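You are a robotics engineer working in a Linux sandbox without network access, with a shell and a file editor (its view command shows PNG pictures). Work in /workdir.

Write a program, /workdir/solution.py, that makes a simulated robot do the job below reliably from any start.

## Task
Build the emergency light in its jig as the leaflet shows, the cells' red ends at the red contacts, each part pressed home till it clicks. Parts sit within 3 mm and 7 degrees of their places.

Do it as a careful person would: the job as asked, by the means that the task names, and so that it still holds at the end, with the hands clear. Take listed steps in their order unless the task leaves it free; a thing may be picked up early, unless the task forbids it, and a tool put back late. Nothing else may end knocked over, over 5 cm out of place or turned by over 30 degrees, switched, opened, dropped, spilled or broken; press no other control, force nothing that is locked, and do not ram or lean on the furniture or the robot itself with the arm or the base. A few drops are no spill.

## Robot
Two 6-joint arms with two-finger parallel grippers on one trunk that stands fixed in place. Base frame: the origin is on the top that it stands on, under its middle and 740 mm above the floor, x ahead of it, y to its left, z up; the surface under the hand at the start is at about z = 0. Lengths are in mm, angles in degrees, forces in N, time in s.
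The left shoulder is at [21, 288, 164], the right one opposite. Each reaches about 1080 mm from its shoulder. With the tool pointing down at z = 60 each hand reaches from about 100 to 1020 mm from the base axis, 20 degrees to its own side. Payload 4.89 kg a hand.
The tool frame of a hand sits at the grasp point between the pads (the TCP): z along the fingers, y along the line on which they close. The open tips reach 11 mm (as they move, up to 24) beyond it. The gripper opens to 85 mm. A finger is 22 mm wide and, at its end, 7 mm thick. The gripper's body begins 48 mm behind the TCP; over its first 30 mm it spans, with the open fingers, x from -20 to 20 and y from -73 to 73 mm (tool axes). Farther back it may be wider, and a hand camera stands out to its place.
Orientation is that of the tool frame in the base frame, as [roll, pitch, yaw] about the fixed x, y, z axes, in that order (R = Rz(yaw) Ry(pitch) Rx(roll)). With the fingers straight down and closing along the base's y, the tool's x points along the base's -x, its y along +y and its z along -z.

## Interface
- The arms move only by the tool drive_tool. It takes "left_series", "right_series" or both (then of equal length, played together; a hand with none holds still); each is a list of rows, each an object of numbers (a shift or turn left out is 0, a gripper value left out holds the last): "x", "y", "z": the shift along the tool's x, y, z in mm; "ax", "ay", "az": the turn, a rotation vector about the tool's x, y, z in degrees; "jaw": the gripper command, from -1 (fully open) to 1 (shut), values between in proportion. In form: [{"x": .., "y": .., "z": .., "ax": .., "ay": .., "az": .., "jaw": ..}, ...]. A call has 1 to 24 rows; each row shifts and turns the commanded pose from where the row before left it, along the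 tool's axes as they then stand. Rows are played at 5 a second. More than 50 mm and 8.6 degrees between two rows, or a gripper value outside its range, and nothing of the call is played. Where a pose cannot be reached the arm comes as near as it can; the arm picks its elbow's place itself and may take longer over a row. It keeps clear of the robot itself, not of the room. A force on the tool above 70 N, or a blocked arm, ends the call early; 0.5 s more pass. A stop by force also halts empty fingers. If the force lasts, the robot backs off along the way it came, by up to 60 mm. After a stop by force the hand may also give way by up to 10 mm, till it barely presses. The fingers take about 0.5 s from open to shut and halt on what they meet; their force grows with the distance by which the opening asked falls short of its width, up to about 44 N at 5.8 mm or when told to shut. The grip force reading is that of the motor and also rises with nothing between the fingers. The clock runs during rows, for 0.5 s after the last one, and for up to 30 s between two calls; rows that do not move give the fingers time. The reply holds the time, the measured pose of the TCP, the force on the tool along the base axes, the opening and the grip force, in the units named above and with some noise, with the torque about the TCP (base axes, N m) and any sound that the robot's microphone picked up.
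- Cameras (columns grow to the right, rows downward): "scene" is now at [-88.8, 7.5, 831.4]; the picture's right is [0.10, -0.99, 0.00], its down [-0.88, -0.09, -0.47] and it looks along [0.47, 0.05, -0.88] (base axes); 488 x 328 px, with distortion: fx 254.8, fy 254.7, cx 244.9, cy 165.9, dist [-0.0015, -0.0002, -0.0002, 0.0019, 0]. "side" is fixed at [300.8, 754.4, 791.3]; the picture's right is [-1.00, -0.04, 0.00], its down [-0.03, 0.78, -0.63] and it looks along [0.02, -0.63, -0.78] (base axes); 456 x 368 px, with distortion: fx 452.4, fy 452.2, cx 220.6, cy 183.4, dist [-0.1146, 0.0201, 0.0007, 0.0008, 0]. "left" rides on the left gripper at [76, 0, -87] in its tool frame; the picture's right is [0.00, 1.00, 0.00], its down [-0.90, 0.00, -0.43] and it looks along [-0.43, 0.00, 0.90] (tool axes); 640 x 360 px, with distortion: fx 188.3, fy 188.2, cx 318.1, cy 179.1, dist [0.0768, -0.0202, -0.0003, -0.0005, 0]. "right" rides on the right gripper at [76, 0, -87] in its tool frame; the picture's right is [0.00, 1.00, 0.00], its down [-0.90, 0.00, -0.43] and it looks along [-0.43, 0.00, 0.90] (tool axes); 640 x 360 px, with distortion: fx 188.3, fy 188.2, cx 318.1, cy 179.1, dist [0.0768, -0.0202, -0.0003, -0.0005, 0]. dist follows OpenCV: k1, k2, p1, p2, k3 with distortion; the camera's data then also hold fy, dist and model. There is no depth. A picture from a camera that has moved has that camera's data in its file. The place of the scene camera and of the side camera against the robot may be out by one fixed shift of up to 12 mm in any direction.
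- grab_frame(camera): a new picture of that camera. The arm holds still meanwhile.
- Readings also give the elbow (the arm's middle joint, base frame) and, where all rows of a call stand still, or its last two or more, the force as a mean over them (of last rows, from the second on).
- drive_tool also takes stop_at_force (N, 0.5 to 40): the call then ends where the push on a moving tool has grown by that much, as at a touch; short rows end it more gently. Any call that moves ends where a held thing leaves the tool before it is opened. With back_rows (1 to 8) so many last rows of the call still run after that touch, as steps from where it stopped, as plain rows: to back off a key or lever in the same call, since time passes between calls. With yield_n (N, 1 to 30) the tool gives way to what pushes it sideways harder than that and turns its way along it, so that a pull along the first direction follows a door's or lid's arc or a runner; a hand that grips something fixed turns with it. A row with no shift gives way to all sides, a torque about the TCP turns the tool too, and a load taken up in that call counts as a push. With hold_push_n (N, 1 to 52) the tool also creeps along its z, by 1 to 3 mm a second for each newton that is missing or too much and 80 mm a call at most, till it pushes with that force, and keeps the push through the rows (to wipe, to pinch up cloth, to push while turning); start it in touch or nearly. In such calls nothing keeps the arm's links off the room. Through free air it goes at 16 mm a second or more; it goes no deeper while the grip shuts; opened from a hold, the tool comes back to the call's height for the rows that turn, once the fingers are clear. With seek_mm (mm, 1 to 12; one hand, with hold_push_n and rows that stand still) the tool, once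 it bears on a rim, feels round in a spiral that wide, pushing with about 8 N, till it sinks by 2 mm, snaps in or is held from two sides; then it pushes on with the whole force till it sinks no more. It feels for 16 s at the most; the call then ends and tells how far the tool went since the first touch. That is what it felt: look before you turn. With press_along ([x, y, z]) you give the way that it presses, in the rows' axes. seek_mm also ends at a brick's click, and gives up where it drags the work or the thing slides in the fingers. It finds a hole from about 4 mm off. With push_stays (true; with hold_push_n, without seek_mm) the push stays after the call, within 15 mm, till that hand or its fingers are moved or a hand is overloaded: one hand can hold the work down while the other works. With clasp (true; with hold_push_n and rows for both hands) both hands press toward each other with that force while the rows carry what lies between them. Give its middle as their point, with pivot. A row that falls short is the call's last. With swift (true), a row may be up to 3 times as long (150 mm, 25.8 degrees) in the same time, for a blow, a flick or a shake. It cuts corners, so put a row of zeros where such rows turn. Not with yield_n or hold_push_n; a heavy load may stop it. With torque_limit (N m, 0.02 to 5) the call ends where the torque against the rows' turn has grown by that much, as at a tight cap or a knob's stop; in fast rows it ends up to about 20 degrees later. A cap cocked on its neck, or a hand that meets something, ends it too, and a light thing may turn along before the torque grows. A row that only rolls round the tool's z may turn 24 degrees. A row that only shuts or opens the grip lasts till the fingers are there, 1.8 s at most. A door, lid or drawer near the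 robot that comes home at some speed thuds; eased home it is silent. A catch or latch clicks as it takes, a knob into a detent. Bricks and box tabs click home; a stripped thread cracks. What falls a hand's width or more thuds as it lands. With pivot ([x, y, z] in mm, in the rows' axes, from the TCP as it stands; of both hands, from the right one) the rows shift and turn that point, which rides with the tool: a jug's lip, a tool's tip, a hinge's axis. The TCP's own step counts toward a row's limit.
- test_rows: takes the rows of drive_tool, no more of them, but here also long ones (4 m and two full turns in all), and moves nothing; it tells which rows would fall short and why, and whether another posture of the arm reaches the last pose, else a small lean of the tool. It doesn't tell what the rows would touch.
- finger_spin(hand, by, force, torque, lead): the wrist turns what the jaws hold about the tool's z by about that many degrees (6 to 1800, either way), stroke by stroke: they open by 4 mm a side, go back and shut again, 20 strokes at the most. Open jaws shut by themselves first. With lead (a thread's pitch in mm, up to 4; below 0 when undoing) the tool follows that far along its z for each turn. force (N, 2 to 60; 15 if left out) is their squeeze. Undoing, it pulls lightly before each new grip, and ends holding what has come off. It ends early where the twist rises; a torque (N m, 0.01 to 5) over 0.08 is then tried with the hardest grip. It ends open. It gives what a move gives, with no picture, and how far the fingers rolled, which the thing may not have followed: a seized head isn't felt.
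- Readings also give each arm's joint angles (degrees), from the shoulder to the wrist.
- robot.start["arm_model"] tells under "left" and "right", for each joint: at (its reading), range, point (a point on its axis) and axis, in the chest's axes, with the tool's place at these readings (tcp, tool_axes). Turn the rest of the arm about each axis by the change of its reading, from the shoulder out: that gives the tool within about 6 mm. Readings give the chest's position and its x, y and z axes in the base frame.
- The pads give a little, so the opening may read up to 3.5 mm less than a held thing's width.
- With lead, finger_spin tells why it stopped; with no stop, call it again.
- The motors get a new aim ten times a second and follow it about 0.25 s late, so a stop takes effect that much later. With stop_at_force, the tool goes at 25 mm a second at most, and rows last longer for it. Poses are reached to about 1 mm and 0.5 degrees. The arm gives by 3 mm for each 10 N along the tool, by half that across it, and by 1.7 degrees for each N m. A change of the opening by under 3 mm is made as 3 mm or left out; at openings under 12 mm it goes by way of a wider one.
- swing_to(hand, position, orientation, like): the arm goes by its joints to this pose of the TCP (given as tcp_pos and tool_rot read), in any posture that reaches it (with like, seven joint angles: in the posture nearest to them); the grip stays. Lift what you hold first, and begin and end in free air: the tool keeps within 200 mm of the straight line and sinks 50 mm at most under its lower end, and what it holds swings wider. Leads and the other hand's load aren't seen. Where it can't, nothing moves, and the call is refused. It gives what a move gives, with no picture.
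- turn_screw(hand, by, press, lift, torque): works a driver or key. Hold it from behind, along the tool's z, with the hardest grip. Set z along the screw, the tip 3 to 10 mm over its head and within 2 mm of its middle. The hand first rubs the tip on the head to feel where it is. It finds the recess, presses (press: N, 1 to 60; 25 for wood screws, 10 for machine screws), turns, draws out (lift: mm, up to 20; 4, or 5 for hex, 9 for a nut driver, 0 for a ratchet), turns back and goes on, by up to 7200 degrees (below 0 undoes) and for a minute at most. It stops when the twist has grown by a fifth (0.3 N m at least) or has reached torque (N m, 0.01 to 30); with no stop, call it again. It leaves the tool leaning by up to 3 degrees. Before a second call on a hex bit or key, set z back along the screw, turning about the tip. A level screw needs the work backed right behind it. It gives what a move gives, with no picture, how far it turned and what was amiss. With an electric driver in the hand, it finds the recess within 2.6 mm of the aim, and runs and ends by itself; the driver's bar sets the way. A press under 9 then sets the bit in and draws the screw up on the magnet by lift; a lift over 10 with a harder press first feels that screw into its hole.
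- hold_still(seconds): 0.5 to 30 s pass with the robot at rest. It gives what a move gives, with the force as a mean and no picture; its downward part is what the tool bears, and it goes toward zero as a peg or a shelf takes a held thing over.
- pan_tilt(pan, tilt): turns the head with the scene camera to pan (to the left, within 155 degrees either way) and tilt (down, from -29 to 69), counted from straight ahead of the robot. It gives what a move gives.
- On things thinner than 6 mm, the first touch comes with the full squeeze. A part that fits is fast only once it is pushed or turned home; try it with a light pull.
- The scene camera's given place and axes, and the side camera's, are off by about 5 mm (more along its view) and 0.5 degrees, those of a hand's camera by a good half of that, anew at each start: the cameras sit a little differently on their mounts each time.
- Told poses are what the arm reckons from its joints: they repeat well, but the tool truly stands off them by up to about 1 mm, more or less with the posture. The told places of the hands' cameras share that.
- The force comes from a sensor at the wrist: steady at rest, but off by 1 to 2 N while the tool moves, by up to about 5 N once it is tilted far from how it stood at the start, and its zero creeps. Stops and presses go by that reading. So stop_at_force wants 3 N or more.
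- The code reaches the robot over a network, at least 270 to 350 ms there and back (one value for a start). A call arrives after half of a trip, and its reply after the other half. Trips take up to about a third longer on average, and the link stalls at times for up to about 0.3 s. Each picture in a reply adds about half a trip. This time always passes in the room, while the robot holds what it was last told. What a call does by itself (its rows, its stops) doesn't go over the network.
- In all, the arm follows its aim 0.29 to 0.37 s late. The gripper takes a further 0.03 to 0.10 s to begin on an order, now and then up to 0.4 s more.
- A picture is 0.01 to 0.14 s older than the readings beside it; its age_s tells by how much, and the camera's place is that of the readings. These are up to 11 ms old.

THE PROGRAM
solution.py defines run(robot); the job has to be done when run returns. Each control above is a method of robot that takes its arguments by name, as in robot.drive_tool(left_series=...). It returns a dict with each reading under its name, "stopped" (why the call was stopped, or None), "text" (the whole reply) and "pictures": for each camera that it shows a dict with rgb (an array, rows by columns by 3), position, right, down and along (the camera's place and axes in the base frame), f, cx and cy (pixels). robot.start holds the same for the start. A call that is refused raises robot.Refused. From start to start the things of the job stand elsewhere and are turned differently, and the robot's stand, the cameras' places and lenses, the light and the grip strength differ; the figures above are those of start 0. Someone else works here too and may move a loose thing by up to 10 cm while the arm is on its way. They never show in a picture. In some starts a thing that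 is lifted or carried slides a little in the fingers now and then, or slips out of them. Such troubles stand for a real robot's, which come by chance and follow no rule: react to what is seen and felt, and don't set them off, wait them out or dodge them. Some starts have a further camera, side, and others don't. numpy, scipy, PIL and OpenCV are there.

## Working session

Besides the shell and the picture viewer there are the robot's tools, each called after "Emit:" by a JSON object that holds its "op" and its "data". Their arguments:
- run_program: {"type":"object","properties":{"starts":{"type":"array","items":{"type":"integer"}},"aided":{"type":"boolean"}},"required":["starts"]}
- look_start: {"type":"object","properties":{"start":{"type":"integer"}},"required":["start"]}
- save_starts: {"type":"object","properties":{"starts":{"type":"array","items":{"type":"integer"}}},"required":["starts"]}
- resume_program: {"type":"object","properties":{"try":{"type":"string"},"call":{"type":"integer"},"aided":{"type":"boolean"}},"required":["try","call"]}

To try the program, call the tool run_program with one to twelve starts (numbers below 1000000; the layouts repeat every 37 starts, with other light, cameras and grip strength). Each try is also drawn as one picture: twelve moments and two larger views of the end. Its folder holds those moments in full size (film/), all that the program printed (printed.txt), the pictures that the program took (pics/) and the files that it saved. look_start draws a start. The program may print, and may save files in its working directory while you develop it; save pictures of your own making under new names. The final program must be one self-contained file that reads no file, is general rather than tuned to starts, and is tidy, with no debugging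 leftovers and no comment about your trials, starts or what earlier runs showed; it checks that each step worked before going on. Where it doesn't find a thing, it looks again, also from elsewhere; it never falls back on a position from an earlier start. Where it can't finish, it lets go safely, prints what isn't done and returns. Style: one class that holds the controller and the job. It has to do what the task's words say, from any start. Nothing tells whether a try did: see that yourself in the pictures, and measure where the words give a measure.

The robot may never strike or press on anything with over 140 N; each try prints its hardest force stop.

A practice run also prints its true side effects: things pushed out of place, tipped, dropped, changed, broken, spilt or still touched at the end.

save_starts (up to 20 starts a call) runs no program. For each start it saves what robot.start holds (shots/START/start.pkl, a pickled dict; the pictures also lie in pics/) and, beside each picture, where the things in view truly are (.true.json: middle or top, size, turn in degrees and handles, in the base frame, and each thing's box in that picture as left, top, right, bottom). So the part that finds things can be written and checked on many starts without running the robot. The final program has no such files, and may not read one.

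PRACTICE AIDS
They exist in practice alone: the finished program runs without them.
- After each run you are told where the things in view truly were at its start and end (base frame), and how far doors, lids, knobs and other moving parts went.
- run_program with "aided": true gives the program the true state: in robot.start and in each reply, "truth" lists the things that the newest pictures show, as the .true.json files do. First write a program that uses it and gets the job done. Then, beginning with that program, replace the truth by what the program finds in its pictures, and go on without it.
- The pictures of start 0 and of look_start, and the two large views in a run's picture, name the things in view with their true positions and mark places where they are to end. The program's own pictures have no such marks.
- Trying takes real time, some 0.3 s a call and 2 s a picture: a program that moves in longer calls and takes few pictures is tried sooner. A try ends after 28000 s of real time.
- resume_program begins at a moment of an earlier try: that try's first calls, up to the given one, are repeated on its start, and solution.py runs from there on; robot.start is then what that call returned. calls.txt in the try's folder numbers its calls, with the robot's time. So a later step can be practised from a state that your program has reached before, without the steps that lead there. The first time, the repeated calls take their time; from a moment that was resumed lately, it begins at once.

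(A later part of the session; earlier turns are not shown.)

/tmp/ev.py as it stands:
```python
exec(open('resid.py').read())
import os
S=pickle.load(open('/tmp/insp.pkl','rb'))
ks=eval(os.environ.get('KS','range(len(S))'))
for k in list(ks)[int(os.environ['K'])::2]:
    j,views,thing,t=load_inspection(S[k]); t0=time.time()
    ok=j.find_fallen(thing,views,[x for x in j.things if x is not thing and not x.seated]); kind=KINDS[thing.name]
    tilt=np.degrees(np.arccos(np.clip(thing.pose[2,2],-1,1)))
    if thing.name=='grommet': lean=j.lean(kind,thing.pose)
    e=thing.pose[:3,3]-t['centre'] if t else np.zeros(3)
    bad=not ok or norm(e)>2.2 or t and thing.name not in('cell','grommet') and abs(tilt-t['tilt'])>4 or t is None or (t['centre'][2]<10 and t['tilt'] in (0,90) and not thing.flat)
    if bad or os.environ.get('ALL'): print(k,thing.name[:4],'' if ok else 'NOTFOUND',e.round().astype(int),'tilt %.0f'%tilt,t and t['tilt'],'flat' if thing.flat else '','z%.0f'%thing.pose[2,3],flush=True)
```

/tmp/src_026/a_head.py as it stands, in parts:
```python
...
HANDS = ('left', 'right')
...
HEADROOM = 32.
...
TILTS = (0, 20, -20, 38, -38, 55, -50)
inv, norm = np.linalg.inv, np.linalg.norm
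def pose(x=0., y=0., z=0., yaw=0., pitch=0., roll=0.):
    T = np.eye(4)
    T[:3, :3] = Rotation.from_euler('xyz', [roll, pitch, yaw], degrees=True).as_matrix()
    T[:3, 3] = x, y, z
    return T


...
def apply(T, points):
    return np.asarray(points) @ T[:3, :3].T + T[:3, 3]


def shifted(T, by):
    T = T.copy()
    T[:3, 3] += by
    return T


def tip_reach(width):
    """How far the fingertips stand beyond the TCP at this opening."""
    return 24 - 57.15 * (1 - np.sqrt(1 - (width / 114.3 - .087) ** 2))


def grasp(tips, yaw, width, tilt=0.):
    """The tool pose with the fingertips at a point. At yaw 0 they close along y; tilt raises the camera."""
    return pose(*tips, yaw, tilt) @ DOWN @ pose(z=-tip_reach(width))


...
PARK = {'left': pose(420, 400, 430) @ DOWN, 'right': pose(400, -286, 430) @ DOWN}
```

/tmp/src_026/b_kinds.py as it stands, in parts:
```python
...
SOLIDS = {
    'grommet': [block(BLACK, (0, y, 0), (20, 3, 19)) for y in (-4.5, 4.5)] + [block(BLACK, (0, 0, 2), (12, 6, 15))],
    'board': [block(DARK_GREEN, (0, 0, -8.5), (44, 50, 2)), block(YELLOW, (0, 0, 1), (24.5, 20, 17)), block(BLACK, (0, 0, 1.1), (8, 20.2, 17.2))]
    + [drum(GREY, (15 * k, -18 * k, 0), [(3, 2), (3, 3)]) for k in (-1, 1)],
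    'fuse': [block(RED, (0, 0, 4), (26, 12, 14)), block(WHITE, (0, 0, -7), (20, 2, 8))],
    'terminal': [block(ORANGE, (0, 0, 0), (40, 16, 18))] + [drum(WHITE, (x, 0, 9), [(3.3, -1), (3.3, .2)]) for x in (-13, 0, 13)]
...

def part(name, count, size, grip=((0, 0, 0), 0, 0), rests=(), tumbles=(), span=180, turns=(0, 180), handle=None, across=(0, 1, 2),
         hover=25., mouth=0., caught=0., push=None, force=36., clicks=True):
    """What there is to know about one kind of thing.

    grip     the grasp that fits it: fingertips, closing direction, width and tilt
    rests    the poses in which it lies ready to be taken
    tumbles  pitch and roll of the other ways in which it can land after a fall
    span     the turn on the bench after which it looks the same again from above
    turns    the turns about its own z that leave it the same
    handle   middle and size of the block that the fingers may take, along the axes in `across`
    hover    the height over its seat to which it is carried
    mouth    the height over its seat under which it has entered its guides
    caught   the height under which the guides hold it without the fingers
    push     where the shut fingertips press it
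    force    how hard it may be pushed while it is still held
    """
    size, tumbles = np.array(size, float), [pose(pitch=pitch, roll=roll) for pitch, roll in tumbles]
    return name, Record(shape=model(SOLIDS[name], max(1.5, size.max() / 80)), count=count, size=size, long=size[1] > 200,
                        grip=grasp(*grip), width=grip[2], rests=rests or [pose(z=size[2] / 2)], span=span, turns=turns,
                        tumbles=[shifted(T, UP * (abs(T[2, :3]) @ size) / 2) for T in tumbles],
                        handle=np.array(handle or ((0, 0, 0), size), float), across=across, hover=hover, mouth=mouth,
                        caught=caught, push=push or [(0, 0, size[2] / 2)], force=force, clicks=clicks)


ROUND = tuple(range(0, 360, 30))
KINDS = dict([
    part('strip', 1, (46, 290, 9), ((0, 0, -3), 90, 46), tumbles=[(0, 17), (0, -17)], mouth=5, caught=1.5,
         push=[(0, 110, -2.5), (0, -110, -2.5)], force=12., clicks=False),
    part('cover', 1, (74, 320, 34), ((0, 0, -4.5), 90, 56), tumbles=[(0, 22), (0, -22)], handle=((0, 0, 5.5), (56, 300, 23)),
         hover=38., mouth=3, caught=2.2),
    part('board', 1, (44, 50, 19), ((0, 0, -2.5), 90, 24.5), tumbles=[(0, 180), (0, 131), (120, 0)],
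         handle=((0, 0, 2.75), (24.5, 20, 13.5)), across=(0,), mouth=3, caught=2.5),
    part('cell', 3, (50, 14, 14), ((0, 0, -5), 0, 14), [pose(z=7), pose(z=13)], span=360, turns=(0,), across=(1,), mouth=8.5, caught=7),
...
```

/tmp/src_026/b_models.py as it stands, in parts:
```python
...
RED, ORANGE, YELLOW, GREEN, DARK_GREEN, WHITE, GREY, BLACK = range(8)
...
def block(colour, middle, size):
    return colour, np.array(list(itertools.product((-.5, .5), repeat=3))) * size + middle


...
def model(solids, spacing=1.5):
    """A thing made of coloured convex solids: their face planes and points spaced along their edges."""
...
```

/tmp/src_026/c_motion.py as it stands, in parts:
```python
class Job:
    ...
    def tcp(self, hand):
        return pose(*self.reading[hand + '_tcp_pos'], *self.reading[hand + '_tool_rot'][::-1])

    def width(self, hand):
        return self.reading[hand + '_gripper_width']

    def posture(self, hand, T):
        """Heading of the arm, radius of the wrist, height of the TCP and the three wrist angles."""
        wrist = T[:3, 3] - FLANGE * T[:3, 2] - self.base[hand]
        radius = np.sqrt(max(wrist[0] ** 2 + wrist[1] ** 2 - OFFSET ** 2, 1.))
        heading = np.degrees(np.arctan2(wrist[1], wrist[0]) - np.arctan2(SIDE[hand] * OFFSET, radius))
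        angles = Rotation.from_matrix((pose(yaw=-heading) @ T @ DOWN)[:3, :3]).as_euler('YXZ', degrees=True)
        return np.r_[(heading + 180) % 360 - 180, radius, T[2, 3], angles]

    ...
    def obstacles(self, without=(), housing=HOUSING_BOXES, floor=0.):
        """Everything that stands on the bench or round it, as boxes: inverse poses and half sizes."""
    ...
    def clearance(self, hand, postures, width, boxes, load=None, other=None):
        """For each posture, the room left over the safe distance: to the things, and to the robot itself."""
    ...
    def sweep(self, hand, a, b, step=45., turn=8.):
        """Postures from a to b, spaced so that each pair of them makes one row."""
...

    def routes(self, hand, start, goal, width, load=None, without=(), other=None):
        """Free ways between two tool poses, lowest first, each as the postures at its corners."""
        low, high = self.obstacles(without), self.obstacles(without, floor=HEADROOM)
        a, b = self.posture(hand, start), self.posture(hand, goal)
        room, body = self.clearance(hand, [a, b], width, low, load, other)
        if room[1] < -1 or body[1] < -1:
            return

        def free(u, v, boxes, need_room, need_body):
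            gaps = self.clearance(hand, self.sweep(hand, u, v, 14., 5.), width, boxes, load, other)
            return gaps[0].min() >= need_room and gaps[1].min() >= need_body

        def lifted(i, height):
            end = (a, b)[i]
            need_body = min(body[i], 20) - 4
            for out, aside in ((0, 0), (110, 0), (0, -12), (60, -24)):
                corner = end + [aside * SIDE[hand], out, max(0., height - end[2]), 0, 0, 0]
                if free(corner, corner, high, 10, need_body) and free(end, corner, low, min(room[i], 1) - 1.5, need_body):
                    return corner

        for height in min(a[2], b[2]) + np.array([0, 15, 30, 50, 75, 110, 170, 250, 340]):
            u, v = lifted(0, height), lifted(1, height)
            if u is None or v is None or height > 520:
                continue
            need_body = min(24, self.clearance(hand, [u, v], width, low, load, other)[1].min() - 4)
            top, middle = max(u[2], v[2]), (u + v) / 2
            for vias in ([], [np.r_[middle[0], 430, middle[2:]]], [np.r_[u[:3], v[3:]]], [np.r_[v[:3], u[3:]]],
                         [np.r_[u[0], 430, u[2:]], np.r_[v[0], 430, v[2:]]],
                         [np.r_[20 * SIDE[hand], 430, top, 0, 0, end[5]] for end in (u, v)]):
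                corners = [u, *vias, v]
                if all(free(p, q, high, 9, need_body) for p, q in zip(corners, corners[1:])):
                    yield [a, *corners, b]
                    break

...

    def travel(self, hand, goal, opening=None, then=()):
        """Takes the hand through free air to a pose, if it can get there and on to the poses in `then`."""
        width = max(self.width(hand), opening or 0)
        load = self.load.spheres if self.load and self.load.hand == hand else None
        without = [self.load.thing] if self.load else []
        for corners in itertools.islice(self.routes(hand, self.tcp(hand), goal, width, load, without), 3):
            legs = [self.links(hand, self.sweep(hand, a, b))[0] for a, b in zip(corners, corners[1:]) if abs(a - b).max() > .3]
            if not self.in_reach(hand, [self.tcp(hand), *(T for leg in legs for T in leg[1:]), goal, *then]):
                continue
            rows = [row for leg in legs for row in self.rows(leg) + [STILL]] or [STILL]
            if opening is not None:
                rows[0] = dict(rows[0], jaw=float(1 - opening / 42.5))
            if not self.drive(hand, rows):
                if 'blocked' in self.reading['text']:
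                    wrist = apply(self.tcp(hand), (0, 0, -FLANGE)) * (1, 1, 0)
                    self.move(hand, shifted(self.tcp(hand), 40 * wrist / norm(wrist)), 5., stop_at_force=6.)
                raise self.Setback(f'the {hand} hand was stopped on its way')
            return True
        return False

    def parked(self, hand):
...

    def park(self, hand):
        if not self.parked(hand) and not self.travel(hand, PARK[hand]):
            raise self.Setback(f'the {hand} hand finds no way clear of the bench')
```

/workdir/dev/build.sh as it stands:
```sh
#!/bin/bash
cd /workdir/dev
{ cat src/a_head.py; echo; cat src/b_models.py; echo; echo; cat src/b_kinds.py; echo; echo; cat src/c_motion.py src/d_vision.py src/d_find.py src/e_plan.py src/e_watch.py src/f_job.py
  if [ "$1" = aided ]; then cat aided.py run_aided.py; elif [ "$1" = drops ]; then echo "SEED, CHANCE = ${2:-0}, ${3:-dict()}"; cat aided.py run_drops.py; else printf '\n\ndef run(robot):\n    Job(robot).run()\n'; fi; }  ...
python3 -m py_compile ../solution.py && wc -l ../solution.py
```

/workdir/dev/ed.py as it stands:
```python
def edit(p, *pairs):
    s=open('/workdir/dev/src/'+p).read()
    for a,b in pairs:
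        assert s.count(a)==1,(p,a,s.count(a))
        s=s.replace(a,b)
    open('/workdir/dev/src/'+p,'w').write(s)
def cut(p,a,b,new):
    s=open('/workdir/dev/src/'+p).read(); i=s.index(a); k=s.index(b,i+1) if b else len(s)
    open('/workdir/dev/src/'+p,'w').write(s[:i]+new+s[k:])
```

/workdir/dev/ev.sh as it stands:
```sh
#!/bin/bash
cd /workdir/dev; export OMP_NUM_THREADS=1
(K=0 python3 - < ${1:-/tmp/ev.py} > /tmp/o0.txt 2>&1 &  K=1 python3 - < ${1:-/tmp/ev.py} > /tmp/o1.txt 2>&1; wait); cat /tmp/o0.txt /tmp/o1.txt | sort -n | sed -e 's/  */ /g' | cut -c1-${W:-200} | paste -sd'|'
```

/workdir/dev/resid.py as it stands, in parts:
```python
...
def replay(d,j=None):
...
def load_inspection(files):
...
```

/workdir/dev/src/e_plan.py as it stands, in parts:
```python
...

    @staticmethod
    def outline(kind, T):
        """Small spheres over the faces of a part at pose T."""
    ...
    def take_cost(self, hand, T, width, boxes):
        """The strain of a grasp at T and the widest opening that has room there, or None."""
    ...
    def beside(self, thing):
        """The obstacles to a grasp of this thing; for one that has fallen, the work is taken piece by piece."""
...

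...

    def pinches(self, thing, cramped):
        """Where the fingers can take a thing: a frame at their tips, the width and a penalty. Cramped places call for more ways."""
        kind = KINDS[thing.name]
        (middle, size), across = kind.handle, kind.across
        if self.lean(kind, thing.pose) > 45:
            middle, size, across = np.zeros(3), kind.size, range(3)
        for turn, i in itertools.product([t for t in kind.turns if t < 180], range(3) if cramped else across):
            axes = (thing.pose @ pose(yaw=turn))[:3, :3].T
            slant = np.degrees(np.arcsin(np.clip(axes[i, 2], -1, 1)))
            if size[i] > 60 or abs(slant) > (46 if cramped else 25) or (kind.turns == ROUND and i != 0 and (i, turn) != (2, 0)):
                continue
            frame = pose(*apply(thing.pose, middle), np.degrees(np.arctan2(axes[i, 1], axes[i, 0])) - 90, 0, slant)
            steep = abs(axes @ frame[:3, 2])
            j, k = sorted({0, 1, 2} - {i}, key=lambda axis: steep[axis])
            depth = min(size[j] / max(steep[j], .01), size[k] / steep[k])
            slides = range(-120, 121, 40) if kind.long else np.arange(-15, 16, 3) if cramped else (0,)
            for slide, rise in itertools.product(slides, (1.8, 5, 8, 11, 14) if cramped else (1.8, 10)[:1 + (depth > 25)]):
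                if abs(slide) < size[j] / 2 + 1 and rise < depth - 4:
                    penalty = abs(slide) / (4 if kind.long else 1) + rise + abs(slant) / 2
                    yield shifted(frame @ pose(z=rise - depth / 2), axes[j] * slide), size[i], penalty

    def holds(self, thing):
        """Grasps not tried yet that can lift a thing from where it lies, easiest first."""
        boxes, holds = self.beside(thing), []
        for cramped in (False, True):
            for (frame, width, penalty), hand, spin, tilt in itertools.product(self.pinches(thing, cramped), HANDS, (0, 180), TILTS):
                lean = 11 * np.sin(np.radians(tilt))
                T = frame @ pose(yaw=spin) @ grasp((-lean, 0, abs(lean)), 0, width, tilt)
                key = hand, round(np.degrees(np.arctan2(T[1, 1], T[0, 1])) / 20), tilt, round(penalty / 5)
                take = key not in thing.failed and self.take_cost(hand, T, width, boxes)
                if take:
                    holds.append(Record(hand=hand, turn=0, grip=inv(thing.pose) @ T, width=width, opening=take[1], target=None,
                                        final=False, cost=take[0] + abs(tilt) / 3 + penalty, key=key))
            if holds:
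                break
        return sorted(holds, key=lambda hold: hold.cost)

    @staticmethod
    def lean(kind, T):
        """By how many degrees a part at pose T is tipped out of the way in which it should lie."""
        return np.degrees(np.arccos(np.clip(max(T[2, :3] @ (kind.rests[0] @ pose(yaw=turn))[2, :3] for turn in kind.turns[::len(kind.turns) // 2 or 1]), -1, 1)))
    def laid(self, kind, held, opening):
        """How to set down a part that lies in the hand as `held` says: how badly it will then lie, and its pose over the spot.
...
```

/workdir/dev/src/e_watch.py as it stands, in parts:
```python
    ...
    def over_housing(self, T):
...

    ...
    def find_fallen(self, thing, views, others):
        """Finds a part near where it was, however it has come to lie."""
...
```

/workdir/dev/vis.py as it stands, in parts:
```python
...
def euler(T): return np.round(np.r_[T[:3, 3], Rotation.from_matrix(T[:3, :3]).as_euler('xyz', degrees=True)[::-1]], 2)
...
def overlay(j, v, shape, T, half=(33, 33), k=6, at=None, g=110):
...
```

```bash
cd /workdir/dev; cat > /tmp/e.py <<'EOF'
exec(open('ed.py').read())
edit('c_motion.py',
 ('''    def routes(self, hand, start, goal, width, load=None, without=(), other=None):
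        """Free ways between two tool poses, lowest first, each as the postures at its corners."""
        low, high = self.obstacles(without), self.obstacles(without, floor=HEADROOM)
        a, b = self.posture(hand, start), self.posture(hand, goal)
        room, body = self.clearance(hand, [a, b], width, low, load, other)
''','''    def routes(self, hand, goal, width, margin):
        """Free ways for a hand to a tool pose, lowest first, each as the postures at its corners."""
        load, without = (self.load.spheres, [self.load.thing]) if self.load and self.load.hand == hand else (None, [])
        low, high = self.obstacles(without), self.obstacles(without, floor=HEADROOM)
        a, b = self.posture(hand, self.tcp(hand)), self.posture(hand, goal)
        room, body = self.clearance(hand, [a, b], width, low, load)
'''),
 ('self.sweep(hand, u, v, 14., 5.), width, boxes, load, other)','self.sweep(hand, u, v, 14., 5.), width, boxes, load)'),
 ('((0, 0), (110, 0), (0, -12), (60, -24))','((0, 0), (110, 0), (0, -12), (60, -24), (0, 12))'),
 ('free(corner, corner, high, 10, need_body)','free(corner, corner, high, margin + 1, need_body)'),
 ('self.clearance(hand, [u, v], width, low, load, other)','self.clearance(hand, [u, v], width, low, load)'),
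 ('free(p, q, high, 9, need_body)','free(p, q, high, margin, need_body)'),
 ('''    def travel(self, hand, goal, opening=None, then=()):''','''    def travel(self, hand, goal, opening=None, then=(), margin=9.):'''),
 ('''        width = max(self.width(hand), opening or 0)
        load = self.load.spheres if self.load and self.load.hand == hand else None
        without = [self.load.thing] if self.load else []
        for corners in itertools.islice(self.routes(hand, self.tcp(hand), goal, width, load, without), 3):
''','''        for corners in itertools.islice(self.routes(hand, goal, max(self.width(hand), opening or 0), margin), 3):
'''),
 ('''        if not self.parked(hand) and not self.travel(hand, PARK[hand]):
''','''        if not self.parked(hand) and not any(self.travel(hand, PARK[hand], margin=margin) for margin in (9., 0., -9.)):
'''))
EOF
python3 - < /tmp/e.py; grep -n "routes(" src/* *.py | head
cat > /tmp/x.py <<'EOF'
exec(open('resid.py').read())
d=rec('/workdir/runs/026_start19/v281_sight_load_cap.pkl'); j,v=replay(d)
j.things=[Record(name=a,pose=b,seated=c,flat=True,failed=set(),attempts=0) for a,b,c in d['things']]
j.reading['right_tcp_pos']=[426.8,-239,64.3]; j.reading['right_tool_rot']=[-180,-29.6,120]; j.reading['right_gripper_width']=21.6
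for m in (9,0):
    t0=time.time(); r=list(itertools.islice(j.routes('right',PARK['right'],21.6,m),3)); print(m,len(r),time.time()-t0); 
    if r: print(np.array(r[0]))
EOF
export OMP_NUM_THREADS=1; python3 - < /tmp/x.py
```

```text
src/c_motion.py:121:    def routes(self, hand, goal, width, margin):
src/c_motion.py:196:        for corners in itertools.islice(self.routes(hand, goal, max(self.width(hand), opening or 0), margin), 3):
offline.py:28:                r1=next(j.routes(p.hand,PARK[p.hand],j.standoff(T),p.opening),None)
offline.py:29:                r2=next(j.routes(p.hand,shifted(T,UP*25),shifted(G,UP*(38 if name=='cover' and p.final else 25)),p.width,j.outline(KINDS[name],inv(p.grip)),[th]),None)
9 3 0.1893773078918457
[[ -7.71 412.11  64.3   19.16  23.   -48.35]
 [  4.29 412.11  79.3   19.16  23.   -48.35]
 [  0.   339.8  430.    -0.     0.     0.  ]
 [  0.   339.8  430.    -0.     0.     0.  ]]
0 3 0.11459112167358398
[[ -7.71 412.11  64.3   19.16  23.   -48.35]
 [ -7.71 412.11  64.3   19.16  23.   -48.35]
 [  0.   339.8  430.    -0.     0.     0.  ]
 [  0.   339.8  430.    -0.     0.     0.  ]]
```

```bash
cd /workdir/dev; cat > /tmp/e.py <<'EOF'
exec(open('ed.py').read())
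edit('c_motion.py', ('(9., 0., -9.)','(9., 0.)'))
edit('b_kinds.py',
 ('''turns=(0, 180), handle=None, across=(0, 1, 2),''','''turns=(0, 180), handles=(), across=(0, 1, 2),'''),
 ('''    handle   middle and size of the block that the fingers may take, along the axes in `across`
''','''    handles  middle and size of the blocks that the fingers may take, along the axes in `across`; the first is the usual one
'''),
 ('''    return name, Record(shape=model(SOLIDS[name], max(1.5, size.max() / 80)), count=count, size=size, long=size[1] > 200,
''','''    spacing = max(1.5, size.max() / 80)
    return name, Record(shape=model(SOLIDS[name], spacing), count=count, size=size, long=size[1] > 200,
                        skin=model(SOLIDS[name] + [block(GREY, *handle) for handle in handles], spacing).points,
'''),
 ('''handle=np.array(handle or ((0, 0, 0), size), float)''','''handles=np.array(handles or [((0, 0, 0), size)], float)'''),
 ('''tumbles=[(0, 17), (0, -17)], mouth=5, caught=1.5,
''','''tumbles=[(0, 17), (0, -17)], mouth=5, caught=1.5,
         handles=[((0, 0, 0), (46, 290, 9)), ((22, 0, 1), (2, 290, 7)), ((-22, 0, 1), (2, 290, 7))],
'''),
 ('handle=((0, 0, 5.5), (56, 300, 23))','handles=[((0, 0, 5.5), (56, 300, 23))]'),
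 ('handle=((0, 0, 2.75), (24.5, 20, 13.5))','handles=[((0, 0, 2.75), (24.5, 20, 13.5))]'))
cut('e_plan.py','    def pinches(','    @staticmethod\n    def lean','''    def pinches(self, thing, cramped):
        """Where the fingers can take a thing: a frame at their tips, the width and a penalty. Cramped places call for more ways."""
        kind = KINDS[thing.name]
        handles, across = (kind.handles, range(3)) if cramped else (kind.handles[:1], kind.across)
        if self.lean(kind, thing.pose) > 45:
            handles, across = [(np.zeros(3), kind.size)], range(3)
        for (middle, size), turn, i in itertools.product(handles, [t for t in kind.turns if t < 180], across):
            axes = (thing.pose @ pose(yaw=turn))[:3, :3].T
            slant = np.degrees(np.arcsin(np.clip(axes[i, 2], -1, 1)))
            if size[i] > 60 or abs(slant) > (46 if cramped else 25) or (kind.turns == ROUND and i != 0 and (i, turn) != (2, 0)):
                continue
            frame = pose(*apply(thing.pose, middle), np.degrees(np.arctan2(axes[i, 1], axes[i, 0])) - 90, 0, slant)
            steep = abs(axes @ frame[:3, 2])
            j, k = sorted({0, 1, 2} - {i}, key=lambda axis: steep[axis])
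            depth = min(size[j] / max(steep[j], .01), size[k] / steep[k])
            slides = range(-120, 121, 40) if kind.long else np.arange(-15, 16, 3) if cramped else (0,)
            for slide, rise in itertools.product(slides, (1.8, 3.5, 5, 8, 11, 14) if cramped else (1.8, 10)[:1 + (depth > 25)]):
                if abs(slide) < size[j] / 2 + 1 and rise < depth - 4:
                    penalty = abs(slide) / (4 if kind.long else 1) + abs(slant) / 2 + 2 * norm(middle[:2])
                    yield shifted(frame @ pose(z=rise - depth / 2), axes[j] * slide), size[i], penalty

    @staticmethod
    def bite(kind, held, width):
        """How far within the edges of both pads the fingers get hold of a part that lies between them as `held` says."""
        x, y, z = apply(held, kind.skin).T
        within = np.minimum(11 - abs(x), tip_reach(width) - z)
        return min(within[abs(side * y - width / 2) < .6].max(initial=0.) for side in (-1, 1))

    def holds(self, thing):
        """Grasps not tried yet that can lift a thing from where it lies, easiest first."""
        boxes, holds = self.beside(thing), []
        for cramped in (False, True):
            for (frame, width, penalty), spin, tilt in itertools.product(self.pinches(thing, cramped), (0, 180), TILTS):
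                lean = 11 * np.sin(np.radians(tilt))
                T = frame @ pose(yaw=spin) @ grasp((-lean, 0, abs(lean)), 0, width, tilt)
                bite = self.bite(KINDS[thing.name], inv(T) @ thing.pose, width)
                for hand in HANDS if bite > 2.5 else ():
                    key = hand, round(np.degrees(np.arctan2(T[1, 1], T[0, 1])) / 20), tilt, round((penalty + 100 / bite) / 5)
                    take = key not in thing.failed and self.take_cost(hand, T, width, boxes)
                    if take:
                        holds.append(Record(hand=hand, turn=0, grip=inv(thing.pose) @ T, width=width, opening=take[1], target=None,
                                            final=False, cost=take[0] + abs(tilt) / 3 + penalty + 100 / bite, key=key))
            if holds:
                break
        return sorted(holds, key=lambda hold: hold.cost)

''')
EOF
python3 - < /tmp/e.py
cat > /tmp/h.py <<'EOF'
exec(open('resid.py').read())
import os
S=pickle.load(open('/tmp/insp2.pkl','rb'))
ks=eval(os.environ.get('KS','range(len(S))'))
try: P=pickle.load(open('/tmp/poses%s.pkl'%os.environ['K'],'rb'))
except: P={}
for k in [k for k in ks if k%2==int(os.environ['K'])]:
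    j,views,thing,t=load_inspection(S[k]); t0=time.time()
    if k not in P:
        ok=j.find_fallen(thing,views,[x for x in j.things if x is not thing and not x.seated]); P[k]=ok,thing.pose,thing.flat
    ok,thing.pose,thing.flat=P[k]; kind=KINDS[thing.name]
    if not ok: print(k,thing.name,'notfound'); continue
    if thing.flat and not os.environ.get('ALL'): continue
    t0=time.time(); H=j.holds(thing); H=sorted(H,key=lambda hold: hold.cost / 2 + j.laid(kind, inv(hold.grip), hold.width + 9)[0])
    d=lambda h:'%s t%d w%d b%.1f c%d'%(h.hand[0],h.key[2],h.width,j.bite(kind,inv(h.grip),h.width),h.cost)
    print(k,thing.name[:4],'in' if j.over_housing(thing.pose) else '','lean%.0f'%j.lean(kind,thing.pose),len(H),d(H[0]) if H else 'NONE','%.0fs'%(time.time()-t0),flush=True)
pickle.dump(P,open('/tmp/poses%s.pkl'%os.environ['K'],'wb'))
EOF
time KS='[105,107,158,159,222,223,224,225,228,229]' ./ev.sh /tmp/h.py
```

```text
105 grom in lean34 0 NONE 1s|107 grom in lean27 0 NONE 1s|158 fuse in lean18 122 l t0 w26 b6.8 c34 2s|159 fuse in lean17 0 NONE 1s|228 cell in lean8 196 l t0 w14 b4.9 c38 4s|229 cell in lean7 173 l t0 w14 b4.9 c42 3s
real	0m44.612s
user	1m15.418s
sys	0m0.904s
```

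```bash
cd /workdir/dev; ALL=1 KS='[222,223,224,225]' ./ev.sh /tmp/h.py; cat > /tmp/x.py <<'EOF'
exec(open('resid.py').read())
S=pickle.load(open('/tmp/insp2.pkl','rb')); P={**pickle.load(open('/tmp/poses0.pkl','rb')),**pickle.load(open('/tmp/poses1.pkl','rb'))}
rows=[]
for k in (105,107,159):
    j,views,thing,t=load_inspection(S[k]); T=P[k][1]; print(k,S[k][0],euler(inv(j.housing)@T),t['centre'],t['tilt'],T[:3,3],len(views))
    ims=[overlay(j,v,KINDS[thing.name].shape,T,(36,36),4) for v in views[:4]]
    rows.append(np.hstack(ims+[0*ims[0]]*(4-len(ims))))
cv2.imwrite('/workdir/pics/a.png',np.vstack(rows)[...,::-1])
EOF
python3 - < /tmp/x.py
```

```text
222 stri lean0 157 r t0 w2 b5.2 c65 2s|223 stri lean0 157 r t0 w2 b5.2 c65 2s|224 stri lean0 157 r t0 w2 b5.2 c65 2s|225 stri lean0 157 r t0 w2 b5.2 c65 2s
105 /workdir/runs/025_start14/v042_inspect_grommet.pkl [  16.11 -120.71   14.95    0.05   -0.2   124.39] [367.0, -100.0, 14.0] 56 [ 366.47 -100.01   14.95] 4
107 /workdir/runs/025_start14/v081_inspect_grommet.pkl [  16.15 -120.51   13.95  179.82    0.04   62.87] [367.0, -100.0, 14.0] 62 [366.72 -99.96  13.95] 4
159 /workdir/runs/026_start15/v103_inspect_fuse.pkl [ 13.45  61.69  13.74   0.15   1.12 107.4 ] [364.0, 81.0, 13.0] 104 [363.63  81.37  13.74] 4
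```

View /workdir/pics/a.png

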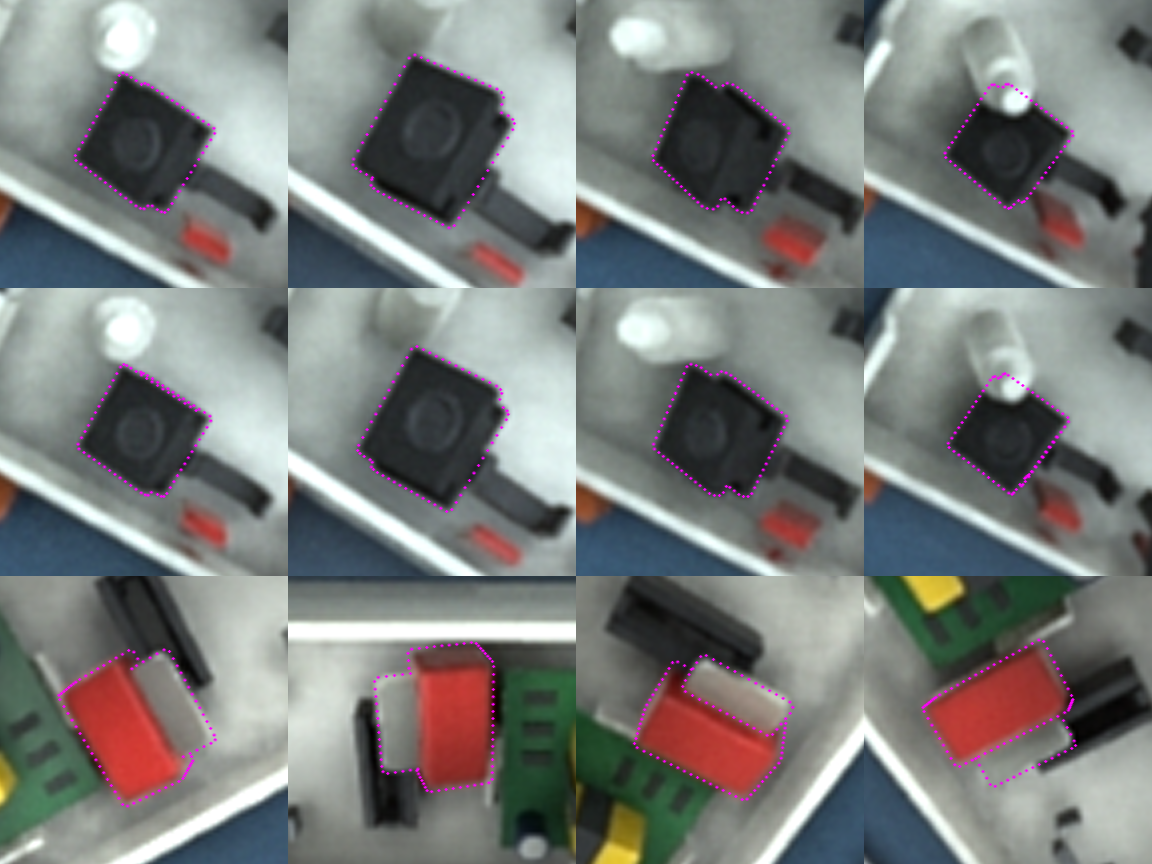

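```bash
cd /workdir/dev; ./build.sh aided; df -h /workdir | tail -1; du -sh /workdir/runs
```

```text
1603 ../solution.py
/dev/vda        252G  5.0G   77G   7% /
3.4G	/workdir/runs
```

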